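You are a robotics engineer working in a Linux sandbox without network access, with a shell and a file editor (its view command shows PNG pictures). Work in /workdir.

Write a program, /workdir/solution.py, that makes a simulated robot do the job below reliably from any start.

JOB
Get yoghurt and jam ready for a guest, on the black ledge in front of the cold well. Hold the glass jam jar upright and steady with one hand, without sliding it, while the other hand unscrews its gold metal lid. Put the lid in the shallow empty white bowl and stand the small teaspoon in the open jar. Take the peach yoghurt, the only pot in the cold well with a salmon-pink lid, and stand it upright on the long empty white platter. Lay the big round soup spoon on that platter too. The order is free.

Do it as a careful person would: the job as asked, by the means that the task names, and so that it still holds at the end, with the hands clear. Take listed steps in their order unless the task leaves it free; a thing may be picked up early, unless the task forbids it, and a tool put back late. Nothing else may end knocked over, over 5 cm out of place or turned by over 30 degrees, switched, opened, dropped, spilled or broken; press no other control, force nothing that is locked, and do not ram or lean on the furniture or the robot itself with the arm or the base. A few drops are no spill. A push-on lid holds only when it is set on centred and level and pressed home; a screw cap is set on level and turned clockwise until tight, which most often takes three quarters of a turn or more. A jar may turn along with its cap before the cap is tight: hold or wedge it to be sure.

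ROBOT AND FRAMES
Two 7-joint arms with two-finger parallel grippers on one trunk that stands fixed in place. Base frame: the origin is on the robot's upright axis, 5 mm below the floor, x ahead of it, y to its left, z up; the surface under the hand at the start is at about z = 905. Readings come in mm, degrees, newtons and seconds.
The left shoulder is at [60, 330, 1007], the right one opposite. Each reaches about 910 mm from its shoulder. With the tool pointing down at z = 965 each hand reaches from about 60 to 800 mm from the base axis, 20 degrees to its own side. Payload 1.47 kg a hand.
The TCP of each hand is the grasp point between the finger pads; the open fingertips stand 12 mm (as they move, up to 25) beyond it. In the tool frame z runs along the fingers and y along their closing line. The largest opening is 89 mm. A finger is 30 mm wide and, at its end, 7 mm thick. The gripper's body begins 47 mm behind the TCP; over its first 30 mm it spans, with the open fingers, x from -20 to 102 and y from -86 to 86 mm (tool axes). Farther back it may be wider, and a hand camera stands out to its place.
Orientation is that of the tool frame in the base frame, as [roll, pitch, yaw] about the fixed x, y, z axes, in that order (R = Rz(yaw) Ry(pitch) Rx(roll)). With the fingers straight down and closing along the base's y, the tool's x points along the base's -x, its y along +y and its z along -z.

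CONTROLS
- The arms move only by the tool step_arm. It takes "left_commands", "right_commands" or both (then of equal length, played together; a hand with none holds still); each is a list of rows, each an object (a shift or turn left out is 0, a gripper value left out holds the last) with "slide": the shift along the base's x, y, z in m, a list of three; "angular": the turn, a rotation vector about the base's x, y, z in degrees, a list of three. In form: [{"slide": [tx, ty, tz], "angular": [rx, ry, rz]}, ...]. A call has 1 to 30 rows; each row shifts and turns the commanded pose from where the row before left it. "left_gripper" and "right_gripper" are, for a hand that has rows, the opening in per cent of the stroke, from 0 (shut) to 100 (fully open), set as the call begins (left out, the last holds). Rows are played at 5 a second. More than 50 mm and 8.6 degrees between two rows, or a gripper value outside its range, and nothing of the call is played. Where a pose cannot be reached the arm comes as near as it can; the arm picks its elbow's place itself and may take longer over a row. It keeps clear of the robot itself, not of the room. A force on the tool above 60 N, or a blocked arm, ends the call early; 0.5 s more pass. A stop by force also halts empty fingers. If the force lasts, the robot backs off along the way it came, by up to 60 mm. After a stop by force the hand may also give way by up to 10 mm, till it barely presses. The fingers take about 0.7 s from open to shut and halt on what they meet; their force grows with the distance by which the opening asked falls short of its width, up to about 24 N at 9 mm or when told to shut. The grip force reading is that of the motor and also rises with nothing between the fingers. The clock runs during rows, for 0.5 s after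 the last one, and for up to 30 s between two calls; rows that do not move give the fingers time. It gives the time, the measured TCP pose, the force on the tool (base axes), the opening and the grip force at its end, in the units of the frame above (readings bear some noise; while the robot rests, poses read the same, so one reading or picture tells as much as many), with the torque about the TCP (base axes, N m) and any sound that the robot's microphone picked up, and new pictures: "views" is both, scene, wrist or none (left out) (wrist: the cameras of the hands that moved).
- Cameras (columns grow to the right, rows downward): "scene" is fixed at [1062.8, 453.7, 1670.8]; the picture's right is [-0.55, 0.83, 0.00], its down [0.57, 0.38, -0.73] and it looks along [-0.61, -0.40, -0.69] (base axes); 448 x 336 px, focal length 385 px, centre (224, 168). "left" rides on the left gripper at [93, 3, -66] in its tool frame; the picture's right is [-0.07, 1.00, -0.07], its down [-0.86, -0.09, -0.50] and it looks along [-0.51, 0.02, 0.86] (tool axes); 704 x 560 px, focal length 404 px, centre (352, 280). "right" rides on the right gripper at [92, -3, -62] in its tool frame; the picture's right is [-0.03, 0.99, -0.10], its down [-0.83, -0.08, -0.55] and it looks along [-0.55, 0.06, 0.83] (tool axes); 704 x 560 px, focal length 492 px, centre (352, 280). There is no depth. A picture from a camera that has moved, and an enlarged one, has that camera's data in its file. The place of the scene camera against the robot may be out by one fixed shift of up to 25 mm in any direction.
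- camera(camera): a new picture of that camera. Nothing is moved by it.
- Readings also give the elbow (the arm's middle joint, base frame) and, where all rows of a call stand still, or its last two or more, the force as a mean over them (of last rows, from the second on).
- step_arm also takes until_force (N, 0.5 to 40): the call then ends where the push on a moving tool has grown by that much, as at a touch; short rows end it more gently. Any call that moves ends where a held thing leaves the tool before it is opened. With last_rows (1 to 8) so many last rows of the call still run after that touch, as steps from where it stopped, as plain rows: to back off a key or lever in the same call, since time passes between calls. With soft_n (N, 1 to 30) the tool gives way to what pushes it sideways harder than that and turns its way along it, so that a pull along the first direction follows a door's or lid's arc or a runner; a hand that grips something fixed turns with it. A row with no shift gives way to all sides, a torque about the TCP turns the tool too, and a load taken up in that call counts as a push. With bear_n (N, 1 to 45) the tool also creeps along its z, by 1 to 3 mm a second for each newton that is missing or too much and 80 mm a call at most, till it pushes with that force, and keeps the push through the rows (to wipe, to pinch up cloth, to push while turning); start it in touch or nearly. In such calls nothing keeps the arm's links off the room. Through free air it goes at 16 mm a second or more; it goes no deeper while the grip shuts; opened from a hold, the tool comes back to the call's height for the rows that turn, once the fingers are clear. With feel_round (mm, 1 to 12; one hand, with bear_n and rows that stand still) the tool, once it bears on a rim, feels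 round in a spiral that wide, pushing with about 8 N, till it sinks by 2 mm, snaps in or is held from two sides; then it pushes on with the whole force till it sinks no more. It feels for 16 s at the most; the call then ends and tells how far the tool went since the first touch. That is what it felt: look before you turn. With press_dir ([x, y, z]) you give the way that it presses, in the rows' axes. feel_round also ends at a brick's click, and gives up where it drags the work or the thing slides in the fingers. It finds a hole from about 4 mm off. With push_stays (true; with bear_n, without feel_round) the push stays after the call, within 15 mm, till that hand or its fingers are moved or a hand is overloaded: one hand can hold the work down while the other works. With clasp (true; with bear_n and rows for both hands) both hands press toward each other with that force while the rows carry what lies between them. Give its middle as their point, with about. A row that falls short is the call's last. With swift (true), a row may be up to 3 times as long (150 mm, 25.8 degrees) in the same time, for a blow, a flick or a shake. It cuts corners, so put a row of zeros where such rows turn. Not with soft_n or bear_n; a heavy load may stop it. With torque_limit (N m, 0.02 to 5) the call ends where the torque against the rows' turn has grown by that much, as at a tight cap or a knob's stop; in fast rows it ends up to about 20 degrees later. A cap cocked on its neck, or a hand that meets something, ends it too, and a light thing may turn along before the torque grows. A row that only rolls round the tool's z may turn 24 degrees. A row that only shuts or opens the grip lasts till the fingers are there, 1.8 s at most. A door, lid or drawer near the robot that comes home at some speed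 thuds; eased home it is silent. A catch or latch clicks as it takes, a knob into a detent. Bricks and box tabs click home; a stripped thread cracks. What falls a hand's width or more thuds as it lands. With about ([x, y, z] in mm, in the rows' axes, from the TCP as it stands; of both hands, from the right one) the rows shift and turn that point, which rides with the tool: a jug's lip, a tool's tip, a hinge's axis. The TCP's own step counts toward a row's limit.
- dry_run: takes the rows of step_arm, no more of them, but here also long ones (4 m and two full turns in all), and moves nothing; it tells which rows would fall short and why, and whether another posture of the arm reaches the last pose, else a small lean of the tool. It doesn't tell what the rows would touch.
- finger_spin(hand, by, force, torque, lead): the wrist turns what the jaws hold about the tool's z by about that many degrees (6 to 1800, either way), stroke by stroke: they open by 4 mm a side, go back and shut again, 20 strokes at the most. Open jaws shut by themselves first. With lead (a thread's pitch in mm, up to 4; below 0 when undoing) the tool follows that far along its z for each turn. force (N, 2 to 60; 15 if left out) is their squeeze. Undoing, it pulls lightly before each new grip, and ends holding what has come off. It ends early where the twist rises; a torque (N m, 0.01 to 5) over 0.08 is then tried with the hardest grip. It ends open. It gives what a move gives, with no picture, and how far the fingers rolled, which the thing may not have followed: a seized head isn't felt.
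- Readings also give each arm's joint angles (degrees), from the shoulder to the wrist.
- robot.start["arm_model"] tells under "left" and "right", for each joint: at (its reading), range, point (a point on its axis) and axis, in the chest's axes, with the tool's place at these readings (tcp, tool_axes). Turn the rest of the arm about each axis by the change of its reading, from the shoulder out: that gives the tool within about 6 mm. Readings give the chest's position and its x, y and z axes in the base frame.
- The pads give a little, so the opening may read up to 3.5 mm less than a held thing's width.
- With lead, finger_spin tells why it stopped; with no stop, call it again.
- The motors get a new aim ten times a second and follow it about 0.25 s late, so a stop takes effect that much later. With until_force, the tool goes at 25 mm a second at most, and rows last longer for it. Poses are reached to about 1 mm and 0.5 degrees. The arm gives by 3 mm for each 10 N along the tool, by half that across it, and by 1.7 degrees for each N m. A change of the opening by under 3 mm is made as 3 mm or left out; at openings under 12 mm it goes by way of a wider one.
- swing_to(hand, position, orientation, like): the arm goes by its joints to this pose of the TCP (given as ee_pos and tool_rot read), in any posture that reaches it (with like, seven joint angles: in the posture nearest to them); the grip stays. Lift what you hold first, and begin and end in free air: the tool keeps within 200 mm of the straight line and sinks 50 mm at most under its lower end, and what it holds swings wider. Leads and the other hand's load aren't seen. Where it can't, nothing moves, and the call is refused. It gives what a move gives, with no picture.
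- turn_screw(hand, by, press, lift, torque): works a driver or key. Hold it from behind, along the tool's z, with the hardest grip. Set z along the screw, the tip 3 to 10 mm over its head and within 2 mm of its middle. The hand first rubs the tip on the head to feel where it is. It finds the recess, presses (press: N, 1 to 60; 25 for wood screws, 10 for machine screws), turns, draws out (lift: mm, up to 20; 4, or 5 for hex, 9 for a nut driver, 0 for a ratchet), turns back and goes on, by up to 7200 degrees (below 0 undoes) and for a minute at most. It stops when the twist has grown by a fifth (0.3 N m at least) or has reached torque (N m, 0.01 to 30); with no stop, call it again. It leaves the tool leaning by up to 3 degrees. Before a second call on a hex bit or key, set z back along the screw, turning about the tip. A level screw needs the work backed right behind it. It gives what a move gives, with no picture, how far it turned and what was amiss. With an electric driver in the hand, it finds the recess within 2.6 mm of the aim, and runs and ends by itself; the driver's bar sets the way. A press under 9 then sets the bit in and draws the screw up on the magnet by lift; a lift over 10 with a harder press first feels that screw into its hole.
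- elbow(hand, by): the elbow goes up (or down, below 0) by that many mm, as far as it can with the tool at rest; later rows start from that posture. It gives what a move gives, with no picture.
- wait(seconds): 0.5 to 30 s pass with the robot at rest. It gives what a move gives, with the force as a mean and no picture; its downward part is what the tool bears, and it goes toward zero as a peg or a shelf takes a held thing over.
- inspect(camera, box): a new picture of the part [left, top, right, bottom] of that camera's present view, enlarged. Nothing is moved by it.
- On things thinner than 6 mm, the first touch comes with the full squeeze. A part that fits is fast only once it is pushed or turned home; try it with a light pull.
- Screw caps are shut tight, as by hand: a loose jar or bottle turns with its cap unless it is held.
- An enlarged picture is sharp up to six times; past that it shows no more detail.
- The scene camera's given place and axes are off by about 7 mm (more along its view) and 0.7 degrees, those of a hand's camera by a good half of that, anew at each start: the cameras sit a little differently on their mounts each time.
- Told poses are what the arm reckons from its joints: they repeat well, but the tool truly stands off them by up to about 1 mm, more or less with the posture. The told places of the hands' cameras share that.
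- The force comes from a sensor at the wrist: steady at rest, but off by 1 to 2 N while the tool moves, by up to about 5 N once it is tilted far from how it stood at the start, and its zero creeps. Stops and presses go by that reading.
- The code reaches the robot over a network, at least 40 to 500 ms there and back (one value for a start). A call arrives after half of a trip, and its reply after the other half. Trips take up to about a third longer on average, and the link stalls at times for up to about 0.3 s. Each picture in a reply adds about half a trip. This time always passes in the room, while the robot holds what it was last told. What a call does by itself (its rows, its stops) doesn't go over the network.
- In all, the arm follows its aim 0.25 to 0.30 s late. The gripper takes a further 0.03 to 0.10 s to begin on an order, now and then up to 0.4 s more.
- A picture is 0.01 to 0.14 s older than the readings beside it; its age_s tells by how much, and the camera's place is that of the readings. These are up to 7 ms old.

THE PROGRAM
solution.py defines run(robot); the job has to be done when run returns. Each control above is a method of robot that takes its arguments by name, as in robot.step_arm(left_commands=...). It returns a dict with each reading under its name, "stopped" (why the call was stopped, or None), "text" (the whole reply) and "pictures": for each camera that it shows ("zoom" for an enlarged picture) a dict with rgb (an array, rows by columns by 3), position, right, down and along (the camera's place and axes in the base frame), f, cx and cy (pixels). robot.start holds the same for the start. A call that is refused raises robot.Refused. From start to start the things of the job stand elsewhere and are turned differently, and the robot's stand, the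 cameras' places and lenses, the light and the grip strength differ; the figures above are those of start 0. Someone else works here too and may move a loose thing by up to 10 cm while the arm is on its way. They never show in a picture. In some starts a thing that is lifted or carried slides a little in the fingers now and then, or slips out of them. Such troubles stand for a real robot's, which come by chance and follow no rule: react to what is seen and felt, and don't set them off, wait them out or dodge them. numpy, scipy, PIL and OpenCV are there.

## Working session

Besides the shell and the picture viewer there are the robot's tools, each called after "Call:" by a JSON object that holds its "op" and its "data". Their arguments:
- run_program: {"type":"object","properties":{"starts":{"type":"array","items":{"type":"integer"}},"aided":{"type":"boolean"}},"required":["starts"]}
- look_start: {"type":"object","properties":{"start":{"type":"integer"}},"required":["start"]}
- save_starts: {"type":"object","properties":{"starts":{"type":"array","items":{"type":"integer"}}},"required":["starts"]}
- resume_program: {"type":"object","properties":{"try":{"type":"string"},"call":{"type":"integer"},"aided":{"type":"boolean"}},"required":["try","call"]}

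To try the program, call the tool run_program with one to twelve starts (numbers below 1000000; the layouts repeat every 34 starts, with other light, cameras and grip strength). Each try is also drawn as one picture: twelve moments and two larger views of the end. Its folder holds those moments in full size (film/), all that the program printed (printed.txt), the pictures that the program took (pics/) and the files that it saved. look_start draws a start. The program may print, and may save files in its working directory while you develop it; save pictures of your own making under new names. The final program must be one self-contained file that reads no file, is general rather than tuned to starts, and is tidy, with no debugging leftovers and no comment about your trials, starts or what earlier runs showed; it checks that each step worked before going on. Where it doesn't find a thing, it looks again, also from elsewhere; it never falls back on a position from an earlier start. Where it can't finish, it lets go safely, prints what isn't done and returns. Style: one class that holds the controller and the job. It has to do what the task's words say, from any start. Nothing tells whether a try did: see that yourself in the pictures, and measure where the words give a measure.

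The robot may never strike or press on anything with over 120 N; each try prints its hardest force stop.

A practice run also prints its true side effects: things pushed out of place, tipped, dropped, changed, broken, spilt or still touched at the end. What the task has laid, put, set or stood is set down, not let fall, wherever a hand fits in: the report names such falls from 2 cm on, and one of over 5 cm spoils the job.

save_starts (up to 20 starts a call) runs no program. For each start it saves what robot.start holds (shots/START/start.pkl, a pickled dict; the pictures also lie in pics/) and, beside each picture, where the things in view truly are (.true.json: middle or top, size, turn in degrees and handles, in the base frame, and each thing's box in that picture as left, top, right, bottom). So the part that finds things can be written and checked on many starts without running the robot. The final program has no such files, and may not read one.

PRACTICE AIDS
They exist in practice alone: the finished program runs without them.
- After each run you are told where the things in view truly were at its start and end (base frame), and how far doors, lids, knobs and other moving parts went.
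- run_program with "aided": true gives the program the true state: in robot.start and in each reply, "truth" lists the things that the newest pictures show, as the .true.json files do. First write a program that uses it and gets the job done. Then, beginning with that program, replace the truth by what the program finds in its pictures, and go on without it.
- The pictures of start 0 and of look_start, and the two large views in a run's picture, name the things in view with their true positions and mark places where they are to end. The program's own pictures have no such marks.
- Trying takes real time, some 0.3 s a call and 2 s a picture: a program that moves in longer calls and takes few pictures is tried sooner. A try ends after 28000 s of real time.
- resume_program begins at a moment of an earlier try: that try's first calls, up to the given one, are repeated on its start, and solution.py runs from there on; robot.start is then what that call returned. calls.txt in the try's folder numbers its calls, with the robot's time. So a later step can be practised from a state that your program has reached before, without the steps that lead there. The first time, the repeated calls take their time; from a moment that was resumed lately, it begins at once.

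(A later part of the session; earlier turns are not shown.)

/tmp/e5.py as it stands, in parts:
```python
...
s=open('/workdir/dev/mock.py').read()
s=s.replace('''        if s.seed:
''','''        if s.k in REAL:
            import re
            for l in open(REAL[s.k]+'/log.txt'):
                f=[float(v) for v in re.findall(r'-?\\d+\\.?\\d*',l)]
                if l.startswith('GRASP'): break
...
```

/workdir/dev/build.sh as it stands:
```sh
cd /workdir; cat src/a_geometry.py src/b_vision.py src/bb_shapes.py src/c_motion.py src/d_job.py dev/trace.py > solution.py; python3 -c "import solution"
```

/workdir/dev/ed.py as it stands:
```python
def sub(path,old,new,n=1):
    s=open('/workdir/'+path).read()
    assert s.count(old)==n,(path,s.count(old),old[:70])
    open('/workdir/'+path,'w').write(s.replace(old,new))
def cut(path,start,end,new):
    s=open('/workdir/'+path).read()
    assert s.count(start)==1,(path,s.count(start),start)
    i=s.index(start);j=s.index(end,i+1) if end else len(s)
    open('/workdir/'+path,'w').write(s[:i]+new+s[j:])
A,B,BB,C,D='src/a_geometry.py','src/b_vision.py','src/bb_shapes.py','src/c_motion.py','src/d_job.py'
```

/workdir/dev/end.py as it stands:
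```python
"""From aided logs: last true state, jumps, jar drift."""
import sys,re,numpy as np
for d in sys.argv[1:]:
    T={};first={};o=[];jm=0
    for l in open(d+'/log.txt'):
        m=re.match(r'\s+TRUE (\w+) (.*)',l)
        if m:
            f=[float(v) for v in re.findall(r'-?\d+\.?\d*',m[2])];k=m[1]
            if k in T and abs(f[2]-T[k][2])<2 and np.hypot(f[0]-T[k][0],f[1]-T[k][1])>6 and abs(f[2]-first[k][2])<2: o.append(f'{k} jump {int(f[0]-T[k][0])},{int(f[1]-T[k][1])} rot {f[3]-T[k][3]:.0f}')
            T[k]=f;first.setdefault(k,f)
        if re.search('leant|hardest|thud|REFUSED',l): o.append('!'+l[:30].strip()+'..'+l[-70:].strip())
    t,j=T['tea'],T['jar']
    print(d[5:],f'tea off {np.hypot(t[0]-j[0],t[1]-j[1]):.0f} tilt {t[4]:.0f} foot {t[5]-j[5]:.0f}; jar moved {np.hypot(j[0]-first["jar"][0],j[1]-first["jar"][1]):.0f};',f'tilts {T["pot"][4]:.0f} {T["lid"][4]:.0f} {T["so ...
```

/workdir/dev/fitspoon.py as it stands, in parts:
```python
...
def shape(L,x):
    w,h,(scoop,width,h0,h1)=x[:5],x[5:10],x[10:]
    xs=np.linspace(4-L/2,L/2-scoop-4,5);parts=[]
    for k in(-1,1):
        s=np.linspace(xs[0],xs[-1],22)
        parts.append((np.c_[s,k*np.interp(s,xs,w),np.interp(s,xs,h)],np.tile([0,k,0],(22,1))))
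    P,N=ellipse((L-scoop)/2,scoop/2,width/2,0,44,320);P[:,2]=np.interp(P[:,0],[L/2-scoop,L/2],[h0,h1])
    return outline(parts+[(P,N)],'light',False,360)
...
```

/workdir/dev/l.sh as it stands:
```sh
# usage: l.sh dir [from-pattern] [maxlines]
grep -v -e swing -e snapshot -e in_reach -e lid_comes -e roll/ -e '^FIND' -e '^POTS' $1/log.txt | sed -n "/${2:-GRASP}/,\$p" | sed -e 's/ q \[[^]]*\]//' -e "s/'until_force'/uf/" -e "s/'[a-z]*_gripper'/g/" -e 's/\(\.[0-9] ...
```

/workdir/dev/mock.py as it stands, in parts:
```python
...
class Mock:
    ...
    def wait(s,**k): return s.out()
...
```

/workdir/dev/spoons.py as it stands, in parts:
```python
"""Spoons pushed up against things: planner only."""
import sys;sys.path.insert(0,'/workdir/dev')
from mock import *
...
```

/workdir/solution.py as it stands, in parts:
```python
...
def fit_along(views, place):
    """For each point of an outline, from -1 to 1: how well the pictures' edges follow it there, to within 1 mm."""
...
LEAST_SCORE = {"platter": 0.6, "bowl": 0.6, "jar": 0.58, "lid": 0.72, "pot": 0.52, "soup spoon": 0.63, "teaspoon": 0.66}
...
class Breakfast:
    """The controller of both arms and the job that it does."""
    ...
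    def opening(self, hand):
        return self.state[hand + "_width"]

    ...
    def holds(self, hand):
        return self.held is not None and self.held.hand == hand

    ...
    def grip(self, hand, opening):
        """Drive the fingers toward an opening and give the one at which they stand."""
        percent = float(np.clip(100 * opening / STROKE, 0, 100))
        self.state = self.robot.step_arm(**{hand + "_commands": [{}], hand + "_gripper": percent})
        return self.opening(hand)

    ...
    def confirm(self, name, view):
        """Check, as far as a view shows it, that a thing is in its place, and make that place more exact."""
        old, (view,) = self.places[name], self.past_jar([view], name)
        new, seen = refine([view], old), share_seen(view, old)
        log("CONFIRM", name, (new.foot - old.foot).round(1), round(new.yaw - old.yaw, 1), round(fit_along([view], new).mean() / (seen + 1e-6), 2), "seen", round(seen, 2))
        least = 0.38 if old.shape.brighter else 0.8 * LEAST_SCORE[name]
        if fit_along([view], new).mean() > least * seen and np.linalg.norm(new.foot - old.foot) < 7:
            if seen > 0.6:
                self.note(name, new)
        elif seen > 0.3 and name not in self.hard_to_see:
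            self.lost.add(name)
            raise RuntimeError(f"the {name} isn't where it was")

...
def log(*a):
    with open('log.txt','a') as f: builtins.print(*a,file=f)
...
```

```bash
cd /workdir && for s in 28 30; do W=200 sh dev/l.sh runs/018_start$s "GRASP soup" 30 | grep -v INHAND; echo; done; grep -B3 "TRUE soup" runs/018_start28/log.txt | head -12 | cut -c1-150
```

```text
GRASP soup spoon left [330.3 120.3 931.7] -82 0 [8. 0. 7.]
39 take_flat/approach/grip l 1 {g: 100.0} t 75.1 [329.7,120.4,1031.9] [180,0,-82] F [-0.3,0.1,0.0] w 88.8 0.0   
CONFIRM soup spoon [ 0.1  0.5 -0. ] -0.1 0.9 seen 0.85
NOTE soup spoon [331.5 112.9 906.8] 97.8 0.99 0.68
42 take_flat/approach/grip l 1 {g: 24.71} t 77.6 [329.7,120.4,1031.9] [180,0,-82] F [-0.2,0.1,-0.1] w 21.6 0.0   
43 take_flat/feel_down/move l 1  t 78.5 [329.7,120.4,1031.9] [180,0,-82] F [-0.2,0.3,0.1] w 21.6 0.1   
44 take_flat/feel_down/move l 16 {uf: 3} t 82.3 [330.6,120.6,953.1] [180,0,-82] F [-0.2,0.2,0.1] w 21.6 0.0   
45 take_flat/feel_down/move l 7 {uf: 3} t 84.3 [330.5,120.7,936.3] [180,0,-82] F [-0.4,0.1,0.2] w 21.6 0.1   
46 take_flat/feel_down/move l 17 {uf: 3} t 86.1 [330.8,120.4,933.0] [180,0,-82] F [-0.2,-0.1,0.2] w 21.6 0.1  stopped in row 6 (left hand): the force on the tool changed by as much as was asked; the c
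FELT soup spoon 1.3
47 take_flat/shift/move l 1  t 86.9 [330.7,120.4,933.0] [180,0,-82] F [-0.2,0.1,0.2] w 21.6 0.0   
CONFIRM soup spoon [-1.2 10.  -0. ] -0.1 0.66 seen 0.38
TROUBLE the soup spoon isn't where it was
50 serve/back_out/move l 10  t 90.7 [329.5,121.1,1031.5] [-180,0,-82] F [-0.3,0.1,0.1] w 21.6 0.0   
NOTE soup spoon [331.8 112.4 909.2] 97.7 0.99 0.92
GRASP soup spoon left [326.7 119.7 934.1] 98 0 [-8.  4.  7.]
61 take_flat/approach/grip l 1 {g: 100.0} t 106.5 [326.8,119.6,1034.0] [-180,0,98] F [-0.2,0.3,0.5] w 88.8 0.1   
CONFIRM soup spoon [-0.6  0.7 -0. ] 0.0 0.92 seen 0.85
NOTE soup spoon [331.1 113.  909.2] 97.8 0.99 0.61
64 take_flat/approach/grip l 1 {g: 24.71} t 109.0 [326.8,119.6,1034.0] [-180,0,98] F [-0.2,0.2,0.4] w 22.1 0.0   
65 take_flat/feel_down/move l 1  t 109.8 [326.1,120.6,1034.1] [-180,0,98] F [-0.5,0.0,0.1] w 22.1 0.0   
66 take_flat/feel_down/move l 16 {uf: 3} t 113.6 [325.7,120.6,955.1] [-180,0,98] F [0.0,0.3,-0.3] w 22.1 0.0   
67 take_flat/feel_down/move l 7 {uf: 3} t 115.6 [326.1,120.2,938.7] [-180,0,98] F [-0.2,0.0,0.5] w 22.1 0.1   
68 take_flat/feel_down/move l 17 {uf: 3} t 117.9 [326.3,120.3,933.0] [-180,0,98] F [-0.6,-0.1,0.5] w 22.1 0.1  stopped in row 9 (left hand): the force on the tool changed by as much as was asked; the 
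FELT soup spoon -1.1
69 take_flat/shift/move l 1  t 118.7 [326.3,120.3,933.0] [-180,0,98] F [-0.6,0.0,0.4] w 22.1 0.1   
CONFIRM soup spoon [ 0.3 -0.6 -0. ] 0.2 0.79 seen 0.72
NOTE soup spoon [331.4 112.5 909.2] 98.0 0.99 0.38
72 take_flat/close_on/grip l 1 {g: 0.0} t 120.8 [326.3,120.3,933.1] [-180,0,98] F [-0.2,-0.2,0.1] w 6.7 27.3   
      TRUE soup [329,111,917] 97.0 14 [902.0,932.0] [[332.0,86.0,917.0]]

GRASP soup spoon left [419.3  -6.1 920.7] -102 0 [ 8. -0.  7.]
39 take_flat/approach/grip l 1 {g: 100.0} t 91.0 [419.5,-6.3,1020.6] [180,0,-102] F [0.0,-0.1,-0.2] w 88.9 0.1   
CONFIRM soup spoon [ 0.1 -0.3 -0. ] -0.1 0.92 seen 0.89
NOTE soup spoon [417.7 -14.3 895.8] 78.2 1.00 0.76
42 take_flat/approach/grip l 1 {g: 24.71} t 94.4 [419.6,-6.2,1020.6] [180,0,-102] F [-0.1,-0.2,-0.3] w 21.7 0.1   
43 take_flat/feel_down/move l 1  t 95.5 [419.6,-6.2,1020.6] [180,0,-102] F [0.1,-0.2,-0.3] w 21.7 0.0   
44 take_flat/feel_down/move l 16 {uf: 3} t 99.5 [419.5,-6.3,942.4] [180,0,-102] F [-0.1,-0.3,-0.1] w 21.7 0.0   
45 take_flat/feel_down/move l 7 {uf: 3} t 101.8 [419.9,-6.6,925.1] [180,0,-102] F [-0.1,-0.3,-0.1] w 21.7 0.0   
46 take_flat/feel_down/move l 17 {uf: 3} t 104.4 [419.3,-6.4,919.6] [180,0,-102] F [-0.3,0.1,0.3] w 21.7 0.1  stopped in row 9 (left hand): the force on the tool changed by as much as was asked; the c
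FELT soup spoon -1.1
47 take_flat/shift/move l 1  t 105.5 [419.4,-6.4,919.6] [180,0,-102] F [-0.1,-0.1,0.2] w 21.7 0.1   
CONFIRM soup spoon [ 2.   9.9 -0. ] 0.2 0.56 seen 0.41
TROUBLE the soup spoon isn't where it was
50 serve/back_out/move l 11  t 110.3 [418.9,-6.9,1021.1] [-180,0,-102] F [-0.2,-0.2,-0.5] w 21.7 0.0   
NOTE soup spoon [417.8 -14.1 894.4] 78.2 1.00 0.93
GRASP soup spoon left [415.5  -5.4 919.3] 78 0 [-8.  4.  7.]
61 take_flat/approach/grip l 1 {g: 100.0} t 128.7 [415.3,-5.4,1019.0] [180,0,78] F [-0.3,-0.3,-0.2] w 88.5 0.0   
CONFIRM soup spoon [ 0.1 -0.5 -0. ] -0.1 0.96 seen 1.0
NOTE soup spoon [417.9 -14.5 894.4] 78.1 1.00 0.96
64 take_flat/approach/grip l 1 {g: 24.71} t 132.2 [415.3,-5.4,1019.0] [180,0,78] F [-0.1,-0.3,-0.1] w 21.7 0.1   
65 take_flat/feel_down/move l 1  t 133.2 [415.3,-5.4,1019.0] [180,0,78] F [-0.1,-0.3,-0.2] w 21.7 0.1   
66 take_flat/feel_down/move l 16 {uf: 3} t 137.3 [415.5,-5.4,940.9] [180,0,78] F [0.0,-0.4,-0.3] w 21.7 0.0   
67 take_flat/feel_down/move l 7 {uf: 3} t 139.5 [415.7,-5.4,923.9] [-180,0,78] F [-0.2,-0.2,-0.2] w 21.7 0.0   
68 take_flat/feel_down/move l 17 {uf: 3} t 141.8 [416.3,-5.9,919.7] [-180,0,78] F [-0.1,0.0,0.3] w 21.7 0.0  stopped in row 7 (left hand): the force on the tool changed by as much as was asked; the co
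FELT soup spoon 0.4
69 take_flat/shift/move l 1  t 142.8 [416.4,-5.9,919.7] [-180,0,78] F [-0.1,0.0,-0.1] w 21.7 0.1   
CONFIRM soup spoon [ 0.5  0.4 -0. ] 0.0 0.88 seen 0.82
NOTE soup spoon [418.4 -14.1 894.4] 78.1 1.00 0.51
72 take_flat/close_on/grip l 1 {g: 0.0} t 145.8 [415.1,-5.4,919.7] [-180,0,78] F [-0.1,-0.4,-0.2] w 7.3 27.9   
      TRUE soup [414,-14,904] 77.0 12 [889.0,918.0] [[409.0,-38.0,904.0]]

      TRUE tea [567, -232, 915] -42.0 0 [908.0, 922.0] [[553.0, -219.0, 914.0]]
      TRUE pot [785, -170, 811] -12.0 0 [778.0, 844.0] 
      TRUE platter [477, 153, 918] -84.0 0 [908.0, 929.0] 
      TRUE soup [332, 111, 917] 98.0 0 [908.0, 926.0] [[335.0, 87.0, 917.0]]
--
CONFIRM soup spoon [ 0.3 -0.6 -0. ] 0.2 0.79 seen 0.72
NOTE soup spoon [331.4 112.5 909.2] 98.0 0.993 0.38
72 take_flat/close_on/grip l 1 {'left_gripper': 0.0} t 120.8 [326.3, 120.3, 933.1] [-180, 0, 98] F [-0.2, -0.2, 0.1] w 6.7 27.3 q [30, -24, 7, 146, 4,
      TRUE soup [329, 111, 917] 97.0 14 [902.0, 932.0] [[332.0, 86.0, 917.0]]
73 take_flat/shift/move l 1  t 121.6 [326.2, 120.6, 935.0] [-180, 0, 98] F [-0.3, 0.0, -0.1] w 6.7 27.9 q [30, -24, 7, 145, 4, 58, 133]   
      INHAND soup [-1.4  1.5  1.1] tilt 14 0 w 6.7
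      TRUE soup [329, 111, 919] 96.0 14 [904.0, 934.0] [[332.0, 86.0, 919.0]]
```

```bash
cd /workdir && cat > /tmp/e.py <<'E'
import sys; sys.path.insert(0,'/workdir/dev')
from ed import *
sub(D,'''        least = 0.38 if old.shape.brighter else 0.8 * LEAST_SCORE[name]
        if fit_along([view], new).mean() > least * seen and np.linalg.norm(new.foot - old.foot) < 7:''',
'''        if np.linalg.norm(new.foot - old.foot) > 7:
            new = old
        if fit_along([view], new).mean() > seen * (0.38 if old.shape.brighter else 0.8 * LEAST_SCORE[name]):''')
E
python3 /tmp/e.py; cat > dev/inject.py <<'E'

# ---- dev: injected drops. DROPS = {name: share of the carry}
_move=Breakfast.move
def move(s,hand,poses,step=30.0,angle=8.0,settle=0,**o):
    if s.holds(hand) and step==28 and s.held.name in DROPS:
        share=DROPS.pop(s.held.name);n=max(1,round(share*len(poses)))
        if _move(s,hand,poses[:n],step,angle,0,**o):
            log('INJECT',s.held.name);s.grip(hand,s.opening(hand)+14);s.state=s.robot.wait(seconds=0.5);s.grip(hand,0)
        return False
    return _move(s,hand,poses,step,angle,settle,**o)
Breakfast.move=move
E
sh dev/build.sh; (echo 'DROPS={"teaspoon":1,"lid":0.45}'; cat dev/inject.py) >> solution.py
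```

```text
(no output)
```

Call:
{"op": "run_program", "data": {"starts": [29,31,13,2,7,11], "aided": true}}

```text
start 29: the program ran to its end; ended at 621 s after 325 calls; force stops 0; side effects: none; picture: runs/022_start29/film.png
truly, at the start (base frame, mm): apricot jam jar middle [345.0, 96.0, 960.0], turned 155.0 degrees; lid middle [345.0, 96.0, 1008.0], turned 155.0 degrees; spare bowl top [410.0, -472.0, 914.0], turned -50.0 degrees; teaspoon middle [490.0, -134.0, 915.0], turned 164.0 degrees; jam top [345.0, 96.0, 912.0], turned 155.0 degrees; peach yoghurt pot middle [739.0, -294.0, 811.0], turned -21.0 degrees; spare platter middle [537.0, 383.0, 919.0], turned 81.0 degrees; soup spoon middle [392.0, 459.0, 918.0], turned -93.0 degrees; fridge switch middle [308.0, -93.0, 801.0], turned to 10.0 degrees (shut -10.0, open 10.0)
truly, at the end (base frame, mm): apricot jam jar middle [345.0, 96.0, 960.0], turned 154.0 degrees; lid middle [407.0, -472.0, 921.0], turned -116.0 degrees; spare bowl top [409.0, -471.0, 914.0], turned -51.0 degrees; jam top [345.0, 96.0, 912.0], turned 154.0 degrees; peach yoghurt pot middle [523.0, 292.0, 945.0], turned -34.0 degrees; spare platter middle [537.0, 383.0, 919.0], turned 81.0 degrees; soup spoon middle [527.0, 422.0, 922.0], turned -99.0 degrees; spare bowl middle [409.0, -471.0, 933.0], turned -51.0 degrees; side plate middle [481.0, 819.0, 949.0], turned -97.0 degrees; side plate middle [481.0, 820.0, 943.0], turned -102.0 degrees; side plate middle [481.0, 819.0, 937.0], turned -91.0 degrees; foil lid middle [522.0, 291.0, 978.0], its own corners [[487.0, 285.0, 979.0], [530.0, 257.0, 979.0], [559.0, 300.0, 979.0], [516.0, 328.0, 979.0]], 100% lying open; side plate middle [481.0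, 820.0, 931.0], turned -90.0 degrees; side plate middle [481.0, 820.0, 924.0], turned -96.0 degrees; kitchen scale tare button middle [614.0, -537.0, 927.0], slid to -0.0 (shut 0.0, open 2.0); side plate middle [481.0, 820.0, 918.0], turned -110.0 degrees
truly, parts that move: fridge switch turns from -10 (shut) to 10 (open) degrees: 10 at the start, 10 to 10 on the way, 10 at the end; kitchen scale tare button slides from 0 (shut) to 2 (open) mm: -0 at the start, -0 to -0 on the way, -0 at the end; fridge thermostat turns from -75 (shut) to 75 (open) degrees: -25 at the start, -25 to -25 on the way, -25 at the end; cold well thermostat turns from -75 (shut) to 75 (open) degrees: -25 at the start, -25 to -25 on the way, -25 at the end; glass cupboard drawer slides from 0 (shut) to 475 (open) mm: 0 at the start, 0 to 0 on the way, 0 at the end
the lid didn't get to the bowl
the lid slipped out of the right hand
the teaspoon isn't where it was
the teaspoon didn't get to the jar
the teaspoon slipped out of the right hand

start 31: the program ran to its end; ended at 505 s after 310 calls; force stops 0; side effects: none; picture: runs/022_start31/film.png
truly, at the start (base frame, mm): apricot jam jar middle [327.0, 89.0, 955.0], turned -127.0 degrees; lid middle [327.0, 89.0, 1004.0], turned -58.0 degrees; spare bowl top [449.0, -240.0, 909.0], turned 106.0 degrees; teaspoon middle [382.0, -35.0, 910.0], turned 153.0 degrees; peach yoghurt pot middle [717.0, -287.0, 806.0], turned -21.0 degrees; spare platter middle [480.0, 382.0, 914.0], turned -93.0 degrees; soup spoon middle [330.0, 254.0, 913.0], turned 78.0 degrees; cold well thermostat middle [300.0, 350.0, 793.0], turned to -25.0 degrees (shut -75.0, open 75.0); spare bowl middle [449.0, -240.0, 928.0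], turned 106.0 degrees; cooling switch middle [312.0, 435.0, 796.0], turned to 10.0 degrees (shut -10.0, open 10.0); fridge switch middle [286.0, -84.0, 796.0], turned to 10.0 degrees (shut -10.0, open 10.0); canopy light switch middle [315.0, 510.0, 796.0], turned to 10.0 degrees (shut -10.0, open 10.0)
truly, at the end (base frame, mm): apricot jam jar middle [327.0, 88.0, 955.0], turned -127.0 degrees; lid middle [450.0, -240.0, 916.0], turned 123.0 degrees; spare bowl top [449.0, -239.0, 909.0], turned 106.0 degrees; teaspoon middle [323.0, 104.0, 977.0], turned -108.0 degrees; peach yoghurt pot middle [475.0, 291.0, 940.0], turned -20.0 degrees; spare platter middle [480.0, 382.0, 914.0], turned -93.0 degrees; soup spoon middle [467.0, 418.0, 917.0], turned 87.0 degrees; canopy light switch middle [315.0, 510.0, 796.0], turned to 10.0 degrees (shut -10.0, open 10.0); foil lid middle [474.0, 289.0, 974.0], its own corners [[441.0, 276.0, 974.0], [490.0, 258.0, 974.0], [508.0, 306.0, 974.0], [459.0, 324.0, 974.0]], 100% lying open; cooling switch middle [312.0, 435.0, 796.0], turned to 10.0 degrees (shut -10.0, open 10.0); side plate middle [463.0, 828.0, 913.0], turned -111.0 degrees; cold well thermostat middle [300.0, 350.0, 793.0], turned to -25.0 degrees (shut -75.0, open 75.0); spare bowl middle [449.0, -239.0, 928.0], turned 106.0 degrees
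truly, parts that move: cold well thermostat turns from -75 (shut) to 75 (open) degrees: -25 at the start, -25 to -25 on the way, -25 at the end; cooling switch turns from -10 (shut) to 10 (open) degrees: 10 at the start, 10 to 10 on the way, 10 at the end; fridge switch turns from -10 (shut) to 10 (open) degrees: 10 at the start, 10 to 10 on the way, 10 at the end; canopy light switch turns from -10 (shut) to 10 (open) degrees: 10 at the start, 10 to 10 on the way, 10 at the end; kitchen scale tare button slides from 0 (shut) to 2 (open) mm: -0 at the start, -0 to -0 on the way, -0 at the end; fridge thermostat turns from -75 (shut) to 75 (open) degrees: -25 at the start, -25 to -25 on the way, -25 at the end
the lid didn't get to the bowl
the lid slipped out of the right hand
the teaspoon isn't where it was
the teaspoon didn't get to the jar
the teaspoon slipped out of the right hand

start 13: the program ran to its end; ended at 476 s after 269 calls; force stops 0; side effects: jam/cap was dropped, not set down; picture: runs/022_start13/film.png
truly, at the start (base frame, mm): apricot jam jar middle [344.0, -124.0, 945.0], turned 144.0 degrees; lid middle [344.0, -124.0, 994.0], turned 168.0 degrees; spare bowl top [434.0, -476.0, 900.0], turned 101.0 degrees; teaspoon middle [289.0, -387.0, 901.0], turned 83.0 degrees; peach yoghurt pot middle [715.0, -325.0, 797.0], turned -24.0 degrees; spare platter middle [513.0, 187.0, 904.0], turned -104.0 degrees; soup spoon middle [349.0, 110.0, 903.0], turned -99.0 degrees; spare bowl middle [434.0, -476.0, 919.0], turned 101.0 degrees; fridge thermostat middle [280.0, -180.0, 784.0], turned to -25.0 degrees (shut -75.0, open 75.0); fridge switch middle [297.0, -97.0, 787.0], turned to 10.0 degrees (shut -10.0, open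 10.0)
truly, at the end (base frame, mm): apricot jam jar middle [344.0, -125.0, 945.0], turned 144.0 degrees; lid middle [435.0, -476.0, 907.0], turned 129.0 degrees; spare bowl top [435.0, -477.0, 900.0], turned 101.0 degrees; peach yoghurt pot middle [491.0, 97.0, 931.0], turned -25.0 degrees; spare platter middle [513.0, 187.0, 904.0], turned -104.0 degrees; soup spoon middle [506.0, 225.0, 907.0], turned -88.0 degrees; spare bowl middle [435.0, -477.0, 919.0], turned 101.0 degrees; cereal bowl middle [542.0, -799.0, 928.0], turned -146.0 degrees
truly, parts that move: fridge thermostat turns from -75 (shut) to 75 (open) degrees: -25 at the start, -25 to -25 on the way, -25 at the end; fridge switch turns from -10 (shut) to 10 (open) degrees: 10 at the start, 10 to 10 on the way, 10 at the end; kitchen scale tare button slides from 0 (shut) to 2 (open) mm: -0 at the start, -0 to -0 on the way, -0 at the end; cold well thermostat turns from -75 (shut) to 75 (open) degrees: -25 at the start, -25 to -25 on the way, -25 at the end
the lid didn't get to the bowl
the lid slipped out of the right hand
the teaspoon didn't get to the jar
the teaspoon slipped out of the right hand

start 2: the program ran to its end; ended at 489 s after 279 calls; force stops 0; side effects: none; picture: runs/022_start2/film.png
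truly, at the start (base frame, mm): apricot jam jar middle [479.0, 2.0, 944.0], turned 108.0 degrees; lid middle [479.0, 2.0, 992.0], turned 142.0 degrees; spare bowl top [461.0, -328.0, 899.0], turned 14.0 degrees; teaspoon middle [325.0, -359.0, 900.0], turned 88.0 degrees; peach yoghurt pot middle [717.0, -197.0, 796.0], turned -16.0 degrees; spare platter middle [415.0, 366.0, 903.0], turned 105.0 degrees; soup spoon middle [323.0, 31.0, 902.0], turned -80.0 degrees; spare bowl middle [461.0, -328.0, 917.0], turned 14.0 degrees; fridge thermostat middle [267.0, -114.0, 783.0], turned to -25.0 degrees (shut -75.0, open 75.0); foil lid middle [599.0, 40.0, 820.0], its own corners [[570.0, 35.0, 822.0], [609.0, 11.0, 829.0], [627.0, 45.0, 818.0], [589.0, 66.0, 812.0]], 100% lying open; foil lid middle [617.0, 82.0, 824.0], its own corners [[593.0, 80.0, 809.0], [609.0, 65.0, 848.0], [642.0, 84.0, 839.0], [625.0, 99.0, 802.0]], 64% lying open; fridge switch middle [272.0, -29.0, 785.0], turned to 10.0 degrees (shut -10.0, open 10.0); foil lid middle [615.0, 112.0, 818.0], its own corners [[594.0, 131.0, 812.0], [601.0, 86.0, 809.0], [637.0, 94.0, 825.0], [628.0, 137.0, 827.0]], 100% lying open; cream cheese portion middle [620.0, 76.0, 820.0], turned -41.0 degrees; cream cheese portion middle [619.0, 113.0, 810.0], turned -79.0 degrees
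truly, at the end (base frame, mm): apricot jam jar middle [479.0, 2.0, 944.0], turned 108.0 degrees; lid middle [461.0, -331.0, 906.0], turned 70.0 degrees; spare bowl top [461.0, -328.0, 899.0], turned 14.0 degrees; peach yoghurt pot middle [439.0, 278.0, 930.0], turned 14.0 degrees; spare platter middle [415.0, 366.0, 903.0], turned 105.0 degrees; soup spoon middle [390.0, 396.0, 906.0], turned -75.0 degrees; foil lid middle [440.0, 275.0, 963.0], its own corners [[421.0, 246.0, 963.0], [471.0, 259.0, 963.0], [458.0, 309.0, 963.0], [408.0, 296.0, 963.0]], 100% lying open; spare bowl middle [461.0, -328.0, 917.0], turned 14.0 degrees
truly, parts that move: fridge thermostat turns from -75 (shut) to 75 (open) degrees: -25 at the start, -25 to -25 on the way, -25 at the end; fridge switch turns from -10 (shut) to 10 (open) degrees: 10 at the start, 10 to 10 on the way, 10 at the end; kitchen scale tare button slides from 0 (shut) to 2 (open) mm: -0 at the start, -0 to -0 on the way, -0 at the end
the lid didn't get to the bowl
the lid slipped out of the right hand
the teaspoon didn't get to the jar
the teaspoon slipped out of the right hand

start 7: the program ran to its end; ended at 695 s after 356 calls; force stops 0; side effects: none; picture: runs/022_start7/film.png
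truly, at the start (base frame, mm): apricot jam jar middle [524.0, 191.0, 952.0], turned 24.0 degrees; lid middle [524.0, 191.0, 1001.0], turned 45.0 degrees; spare bowl top [536.0, 22.0, 907.0], turned 0.0 degrees; teaspoon middle [360.0, 143.0, 908.0], turned -70.0 degrees; jam top [524.0, 191.0, 905.0], turned 24.0 degrees; peach yoghurt pot middle [772.0, -247.0, 804.0], turned -19.0 degrees; spare platter middle [512.0, 421.0, 911.0], turned -91.0 degrees; soup spoon middle [365.0, 399.0, 910.0], turned -90.0 degrees; spare bowl middle [536.0, 22.0, 926.0], turned 0.0 degrees; fridge switch middle [334.0, -59.0, 793.0], turned to 10.0 degrees (shut -10.0, open 10.0); fridge thermostat middle [326.0, -144.0, 791.0], turned to -25.0 degrees (shut -75.0, open 75.0); serving fork middle [684.0, 337.0, 784.0], turned -108.0 degrees
truly, at the end (base frame, mm): apricot jam jar middle [524.0, 190.0, 952.0], turned 24.0 degrees; lid middle [536.0, 22.0, 914.0], turned -119.0 degrees; spare bowl top [535.0, 22.0, 907.0], turned 0.0 degrees; teaspoon middle [529.0, 174.0, 974.0], turned 122.0 degrees; jam top [524.0, 190.0, 905.0], turned 24.0 degrees; peach yoghurt pot middle [511.0, 330.0, 938.0], turned -18.0 degrees; spare platter middle [512.0, 421.0, 911.0], turned -91.0 degrees; soup spoon middle [499.0, 457.0, 914.0], turned -91.0 degrees; foil lid middle [510.0, 328.0, 971.0], its own corners [[478.0, 313.0, 971.0], [527.0, 297.0, 971.0], [543.0, 347.0, 971.0], [494.0, 362.0, 971.0]], 100% lying open; side plate middle [451.0, 852.0, 942.0], turned -55.0 degrees; side plate middle [451.0, 852.0, 935.0], turned -60.0 degrees; side plate middle [451.0, 852.0, 929.0], turned -48.0 degrees; side plate middle [451.0, 852.0, 923.0], turned -47.0 degrees; side plate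 middle [451.0, 853.0, 917.0], turned -54.0 degrees; side plate middle [451.0, 852.0, 911.0], turned -68.0 degrees
truly, parts that move: fridge switch turns from -10 (shut) to 10 (open) degrees: 10 at the start, 10 to 10 on the way, 10 at the end; fridge thermostat turns from -75 (shut) to 75 (open) degrees: -25 at the start, -25 to -25 on the way, -25 at the end; cold well thermostat turns from -75 (shut) to 75 (open) degrees: -25 at the start, -25 to -25 on the way, -25 at the end
the lid didn't get to the bowl
the lid slipped out of the left hand
the lid isn't where it was
the teaspoon isn't where it was
the teaspoon didn't get to the jar
the teaspoon slipped out of the left hand

start 11: the program ran to its end; ended at 459 s after 276 calls; force stops 0; side effects: none; picture: runs/022_start11/film.png
truly, at the start (base frame, mm): apricot jam jar middle [275.0, -170.0, 953.0], turned 162.0 degrees; lid middle [275.0, -170.0, 1001.0], turned -161.0 degrees; spare bowl top [378.0, -520.0, 907.0], turned 139.0 degrees; teaspoon middle [444.0, -269.0, 908.0], turned 96.0 degrees; jam top [275.0, -170.0, 905.0], turned 162.0 degrees; peach yoghurt pot middle [679.0, -316.0, 804.0], turned -22.0 degrees; spare platter middle [473.0, 266.0, 912.0], turned 88.0 degrees; soup spoon middle [300.0, 197.0, 910.0], turned -102.0 degrees; fridge switch middle [253.0, -103.0, 794.0], turned to 10.0 degrees (shut -10.0, open 10.0); spare bowl middle [378.0, -520.0, 926.0], turned 139.0 degrees; fridge thermostat middle [239.0, -187.0, 791.0], turned to -25.0 degrees (shut -75.0, open 75.0); foil lid middle [585.0, -68.0, 829.0], its own corners [[556.0, -70.0, 830.0], [592.0, -97.0, 838.0], [614.0, -66.0, 827.0], [578.0, -41.0, 821.0]], 100% lying open; foil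 lid middle [608.0, -28.0, 833.0], its own corners [[584.0, -27.0, 818.0], [598.0, -44.0, 857.0], [633.0, -28.0, 848.0], [617.0, -12.0, 810.0]], 64% lying open; foil lid middle [609.0, 2.0, 827.0], its own corners [[590.0, 23.0, 820.0], [593.0, -22.0, 817.0], [628.0, -18.0, 833.0], [624.0, 25.0, 836.0]], 100% lying open; cream cheese portion middle [610.0, -34.0, 829.0], turned -47.0 degrees; foil lid middle [615.0, -68.0, 829.0], its own corners [[603.0, -82.0, 851.0], [630.0, -46.0, 846.0], [627.0, -54.0, 807.0], [601.0, -88.0, 814.0]], 21% lying open
truly, at the end (base frame, mm): apricot jam jar middle [275.0, -170.0, 953.0], turned 161.0 degrees; lid middle [377.0, -523.0, 914.0], turned 80.0 degrees; spare bowl top [378.0, -521.0, 907.0], turned 139.0 degrees; peach yoghurt pot middle [469.0, 173.0, 938.0], turned -21.0 degrees; spare platter middle [473.0, 266.0, 912.0], turned 88.0 degrees; soup spoon middle [460.0, 302.0, 914.0], turned -93.0 degrees; spare bowl middle [378.0, -521.0, 926.0], turned 139.0 degrees; kitchen scale middle [607.0, -549.0, 910.0], turned -118.0 degrees
truly, parts that move: fridge switch turns from -10 (shut) to 10 (open) degrees: 10 at the start, 10 to 10 on the way, 10 at the end; fridge thermostat turns from -75 (shut) to 75 (open) degrees: -25 at the start, -25 to -25 on the way, -25 at the end; kitchen scale tare button slides from 0 (shut) to 2 (open) mm: -0 at the start, -0 to -0 on the way, -0 at the end; cold well thermostat turns from -75 (shut) to 75 (open) degrees: -25 at the start, -25 to -25 on the way, -25 at the end; glass cupboard drawer slides from 0 (shut) to 475 (open) mm: 0 at the start, 0 to 0 on the way, 0 at the end
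the lid didn't get to the bowl
the lid slipped out of the right hand
the teaspoon isn't where it was
the teaspoon didn't get to the jar
the teaspoon slipped out of the right hand
```

```bash
cd /workdir; W=175 sh dev/l.sh runs/022_start13 "CARRY lid" 62; python3 dev/end.py runs/022* | cut -c1-220
```

```text
CARRY lid right 19 4 [ 434. -476.  925.] 28 top 149
120 carry/move/move r 1  t 224.3 [343.2,-124.5,1042.7] [180,0,28] F [0.5,-0.6,-0.4] w 60.2 27.4   
121 carry/move/move r 10  t 227.1 [444.1,-276.2,986.8] [180,0,28] F [0.3,-0.2,-0.3] w 60.2 27.5   
      INHAND lid [ 1.   0.2 -3.1] tilt 0 0 w 60.2
      TRUE lid [445,-276,975] 130.0 0 [968.0,982.0] 
INJECT lid
122 carry/move/grip r 1 {g: 83.37} t 228.2 [444.0,-276.0,986.7] [180,0,28] F [0.2,-0.2,-0.1] w 73.9 0.0   
      INHAND lid [ 1.5  3.9 70.8] tilt 0 0 w 73.9
      TRUE lid [447,-279,901] 129.0 0 [894.0,908.0] 
123 deliver/carry/move r 0 {'seconds': 0.5} t 229.4 [444.0,-275.9,986.7] [180,0,28] F [0.3,0.0,-0.2] w 73.9 0.0   
124 carry/move/grip r 1 {g: 0.0} t 230.9 [444.0,-275.9,986.7] [180,0,28] F [0.3,0.1,0.0] w 0.0 21.9   
TROUBLE the lid didn't get to the bowl
SLIPPED lid [ 444. -276.  965.]
NOTE lid [ 446.  -279.6  893.1] -0.0 0.98 0.92
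GRASP lid right [ 446.  -279.6  910.4] 60 0 [0. 0. 3.]
135 take_flat/approach/grip r 1 {g: 100.0} t 250.0 [446.2,-279.6,1010.1] [-180,0,60] F [0.2,-0.3,0.0] w 89.0 0.0   
CONFIRM lid [ 0.   0.6 -0. ] 0.0 0.98 seen 1.0
NOTE lid [ 446.  -279.   893.1] 0.0 0.98 0.98
138 take_flat/approach/grip r 1 {g: 83.14} t 252.7 [446.2,-279.6,1010.2] [-180,0,60] F [0.4,-0.3,0.1] w 73.9 0.1   
139 feel_down/move/move r 1  t 253.6 [446.2,-279.6,1010.2] [-180,0,60] F [0.3,-0.5,-0.2] w 73.9 0.0   
140 feel_down/move/move r 16 {uf: 3} t 257.5 [445.8,-278.8,931.8] [-180,0,60] F [0.3,-0.1,0.1] w 73.9 0.1   
141 feel_down/move/move r 7 {uf: 3} t 259.7 [445.8,-279.0,914.9] [-180,0,60] F [0.3,-0.1,0.0] w 73.9 0.0   
142 feel_down/move/move r 17 {uf: 3} t 261.6 [446.1,-279.2,911.4] [-180,0,60] F [0.3,-0.6,0.1] w 73.9 0.1  stopped in row 6 (right hand): the force on the tool changed by as m
FELT lid 1.0
143 shift/move/move r 1  t 262.6 [445.8,-278.9,914.8] [180,0,60] F [0.3,-0.2,-0.3] w 73.9 0.0   
CONFIRM lid [ 0.8 -0.3  0. ] -0.0 0.86 seen 0.92
NOTE lid [ 446.8 -279.3  893.1] -0.0 0.98 0.76
146 take_flat/close_on/grip r 1 {g: 0.0} t 265.9 [445.7,-278.9,914.7] [-180,0,60] F [0.2,-0.2,-0.3] w 60.8 27.4   
147 shift/move/move r 1  t 266.9 [445.8,-278.9,917.0] [180,0,60] F [0.4,0.0,-0.4] w 60.8 28.0   
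      INHAND lid [ 1.1  0.6 -0.6] tilt 0 0 w 60.8
      TRUE lid [447,-278,903] 129.0 0 [896.0,910.0] 
CARRY lid right 31 4 [ 434. -477.  925.] 60 top 92
149 carry/move/move r 3  t 268.7 [445.8,-279.0,937.0] [-180,0,60] F [0.5,-0.4,-0.5] w 60.8 27.9   
      INHAND lid [-0.1  0.2 -0.6] tilt 0 0 w 60.8
      TRUE lid [446,-279,923] 129.0 0 [916.0,930.0] 
150 carry/move/move r 21  t 273.6 [433.8,-476.6,985.1] [-180,0,60] F [0.4,0.0,-0.2] w 60.8 28.0   
      INHAND lid [ 0.9  0.7 -0.5] tilt 0 0 w 60.8
      TRUE lid [435,-476,971] 129.0 0 [964.0,978.0] 
CONFIRM bowl [-0.1  0.   0. ] 0.0 0.99 seen 0.63
NOTE bowl [ 434.1 -476.4  891.8] -0.0 0.99 0.31
153 feel_down/move/move r 1  t 276.1 [433.8,-476.4,985.1] [-180,0,60] F [0.4,-0.2,-0.2] w 60.8 28.2   
154 feel_down/move/move r 8 {uf: 3} t 278.4 [434.6,-476.8,946.9] [-180,0,60] F [0.6,-0.3,-0.1] w 60.8 27.4   
      INHAND lid [ 0.7 -0.1 -0.7] tilt 0 0 w 60.8
      TRUE lid [435,-476,933] 129.0 0 [926.0,940.0] 
155 feel_down/move/move r 7 {uf: 3} t 280.6 [434.4,-476.3,930.0] [-180,0,60] F [0.5,-0.5,0.0] w 60.8 27.6   
      INHAND lid [ 0.3  0.4 -0.6] tilt 0 0 w 60.8
      TRUE lid [435,-476,916] 129.0 0 [909.0,923.0] 
156 feel_down/move/move r 17 {uf: 3} t 282.9 [435.0,-476.9,925.1] [-180,0,60] F [-0.1,-0.3,0.6] w 60.8 28.2  stopped in row 8 (right hand): the force on the tool changed by as
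      INHAND lid [ 1.1  0.4 -0.5] tilt 0 0 w 60.8
      TRUE lid [436,-476,911] 129.0 0 [904.0,918.0] 
FELT bowl 0.2
CONFIRM bowl [ 0.8 -0.5 -0. ] -0.0 0.78 seen 0.26
159 deliver/set_down/grip r 1 {g: 75.05} t 285.6 [434.2,-476.3,925.2] [-180,0,60] F [0.4,-0.4,0.3] w 67.2 0.1   
      INHAND lid [0.4 0.5 3.6] tilt 0 0 w 67.2
      TRUE lid [435,-476,907] 129.0 0 [900.0,914.0] 
NOTE lid [ 434.3 -476.1  903.5] -0.0 0.98 0.76
160 back_out/move/move r 9  t 288.1 [434.5,-476.4,1005.1] [-180,0,60] F [0.6,-0.2,-0.3] w 67.2 0.1   
CONFIRM lid [ 1.5  2.6 -0. ] -0.0 0.98 seen 1.0
NOTE lid [ 435.8 -473.5  903.5] -0.0 0.98 0.96
GRASP pot right [ 714.9 -325.7  800.2] 36 10 [  5.   0. -29.]
165 serve_yoghurt/approach/grip r 1 {g: 100.0} t 296.8 [701.0,-336.5,898.3] [-180,-10,36] F [0.3,0.0,-0.2] w 89.0 0.0   
CONFIRM pot [0.3 1.1 0. ] 0.0 0.96 seen 1.0
022_start11 tea off 1 tilt 65 foot 1; jar moved 0; tilts 0 0 1 tea jump 28,-53 rot 1 !212 carry/move/grip r 1 {'righ...4] w 22.8 0.1 q [46, -35, -49, 137, 47, 102, -113]   ['heard: thud']
022_start13 tea off 2 tilt 65 foot 0; jar moved 1; tilts 0 0 1 !210 carry/move/grip r 1 {'righ.., 0.3] w 22.7 0.1 q [-5, -69, 59, 146, -26, 54, 85]   ['heard: thud']
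022_start2 tea off 2 tilt 66 foot 1; jar moved 0; tilts 0 180 5 !204 carry/move/grip r 1 {'righ.., 2.1] w 22.7 0.0 q [23, 31, 59, 91, -92, 125, 118]   ['heard: thud']
022_start29 tea off 1 tilt 66 foot 0; jar moved 0; tilts 0 0 1 !263 carry/move/grip r 1 {'righ..0.1] w 22.9 0.1 q [15, 12, 14, 101, 71, 100, -115]   ['heard: thud']
022_start31 tea off 16 tilt 84 foot 3; jar moved 1; tilts 0 0 1 !252 carry/move/grip r 1 {'righ.., -0.1] w 23.1 0.0 q [11, 9, 18, 105, 72, 99, -116]   ['heard: thud']
022_start7 tea off 17 tilt 84 foot 2; jar moved 1; tilts 0 0 1 !287 carry/move/grip l 1 {'left..1.5] w 22.8 0.0 q [14, 33, -37, 76, 80, 137, -122]   ['heard: thud']
```

```bash
cd /workdir && for s in 13 29 31 2 7 11; do echo "== $s"; grep -e 'TRUE lid' -e 'INJECT lid' -e 'GRASP lid' -e 'CARRY lid' -e 'set_down/grip' runs/022_start$s/log.txt | sed -n '/CARRY lid/,$p' | sed -e 's/ *TRUE lid //' -e 's/, /,/g' -e 's/^[0-9]* \(.*\)set_down.grip.*/OPEN/' -e 's/^\(CARRY\|GRASP\|INJECT\).*/\1/' -e 's/\] [-0-9.]* \([0-9]*\) \[.*/]t\1/' | tr '\n' ' '; echo; done; ls runs/022_start13; cat runs/022_start13/*.json 2>/dev/null | head -c 600
```

```text
== 13
CARRY [445,-276,975]t0 INJECT [447,-279,901]t0 GRASP [447,-278,903]t0 CARRY [446,-279,923]t0 [435,-476,971]t0 [435,-476,933]t0 [435,-476,916]t0 [436,-476,911]t0 OPEN [435,-476,907]t0 OPEN OPEN 
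== 29
CARRY [435,-168,988]t0 INJECT [438,-230,917]t3 [437,-231,915]t0 GRASP [437,-232,918]t0 CARRY [438,-232,938]t0 [413,-422,986]t0 [406,-471,987]t0 [406,-471,948]t0 [406,-472,932]t0 [406,-472,927]t0 OPEN [407,-472,921]t0 OPEN OPEN OPEN 
== 31
CARRY [440,-48,984]t0 INJECT [443,-49,913]t5 GRASP [443,-50,915]t5 CARRY [443,-50,949]t5 [449,-241,985]t5 [449,-241,943]t5 [449,-240,926]t5 [449,-240,923]t5 OPEN [450,-240,916]t0 OPEN OPEN OPEN 
== 2
CARRY [411,-151,973]t0 INJECT [465,-180,900]t180 GRASP [465,-180,902]t180 CARRY [465,-180,923]t180 [460,-328,971]t180 [459,-328,933]t180 [459,-328,916]t180 [460,-328,909]t180 OPEN [462,-331,906]t180 OPEN OPEN 
== 7
CARRY [471,107,980]t0 INJECT [474,108,908]t0 GRASP GRASP [477,118,910]t0 CARRY [476,118,1022]t0 [537,22,978]t0 [536,23,940]t0 [536,23,923]t0 [537,22,916]t0 OPEN [536,22,914]t0 OPEN OPEN OPEN 
== 11
CARRY [381,-318,983]t0 INJECT [381,-318,908]t0 GRASP [381,-318,910]t0 CARRY [380,-318,935]t0 [376,-523,981]t0 [377,-523,942]t0 [377,-523,925]t0 [377,-523,919]t0 OPEN [377,-523,914]t0 OPEN OPEN 
calls.txt
film
film.png
log.txt
pics
printed.txt
solution.py
```

```bash
cd /workdir && sh dev/build.sh && grep -c -e DROPS -e INJECT solution.py; cp -r src bak/src_022
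```

```text
0
```

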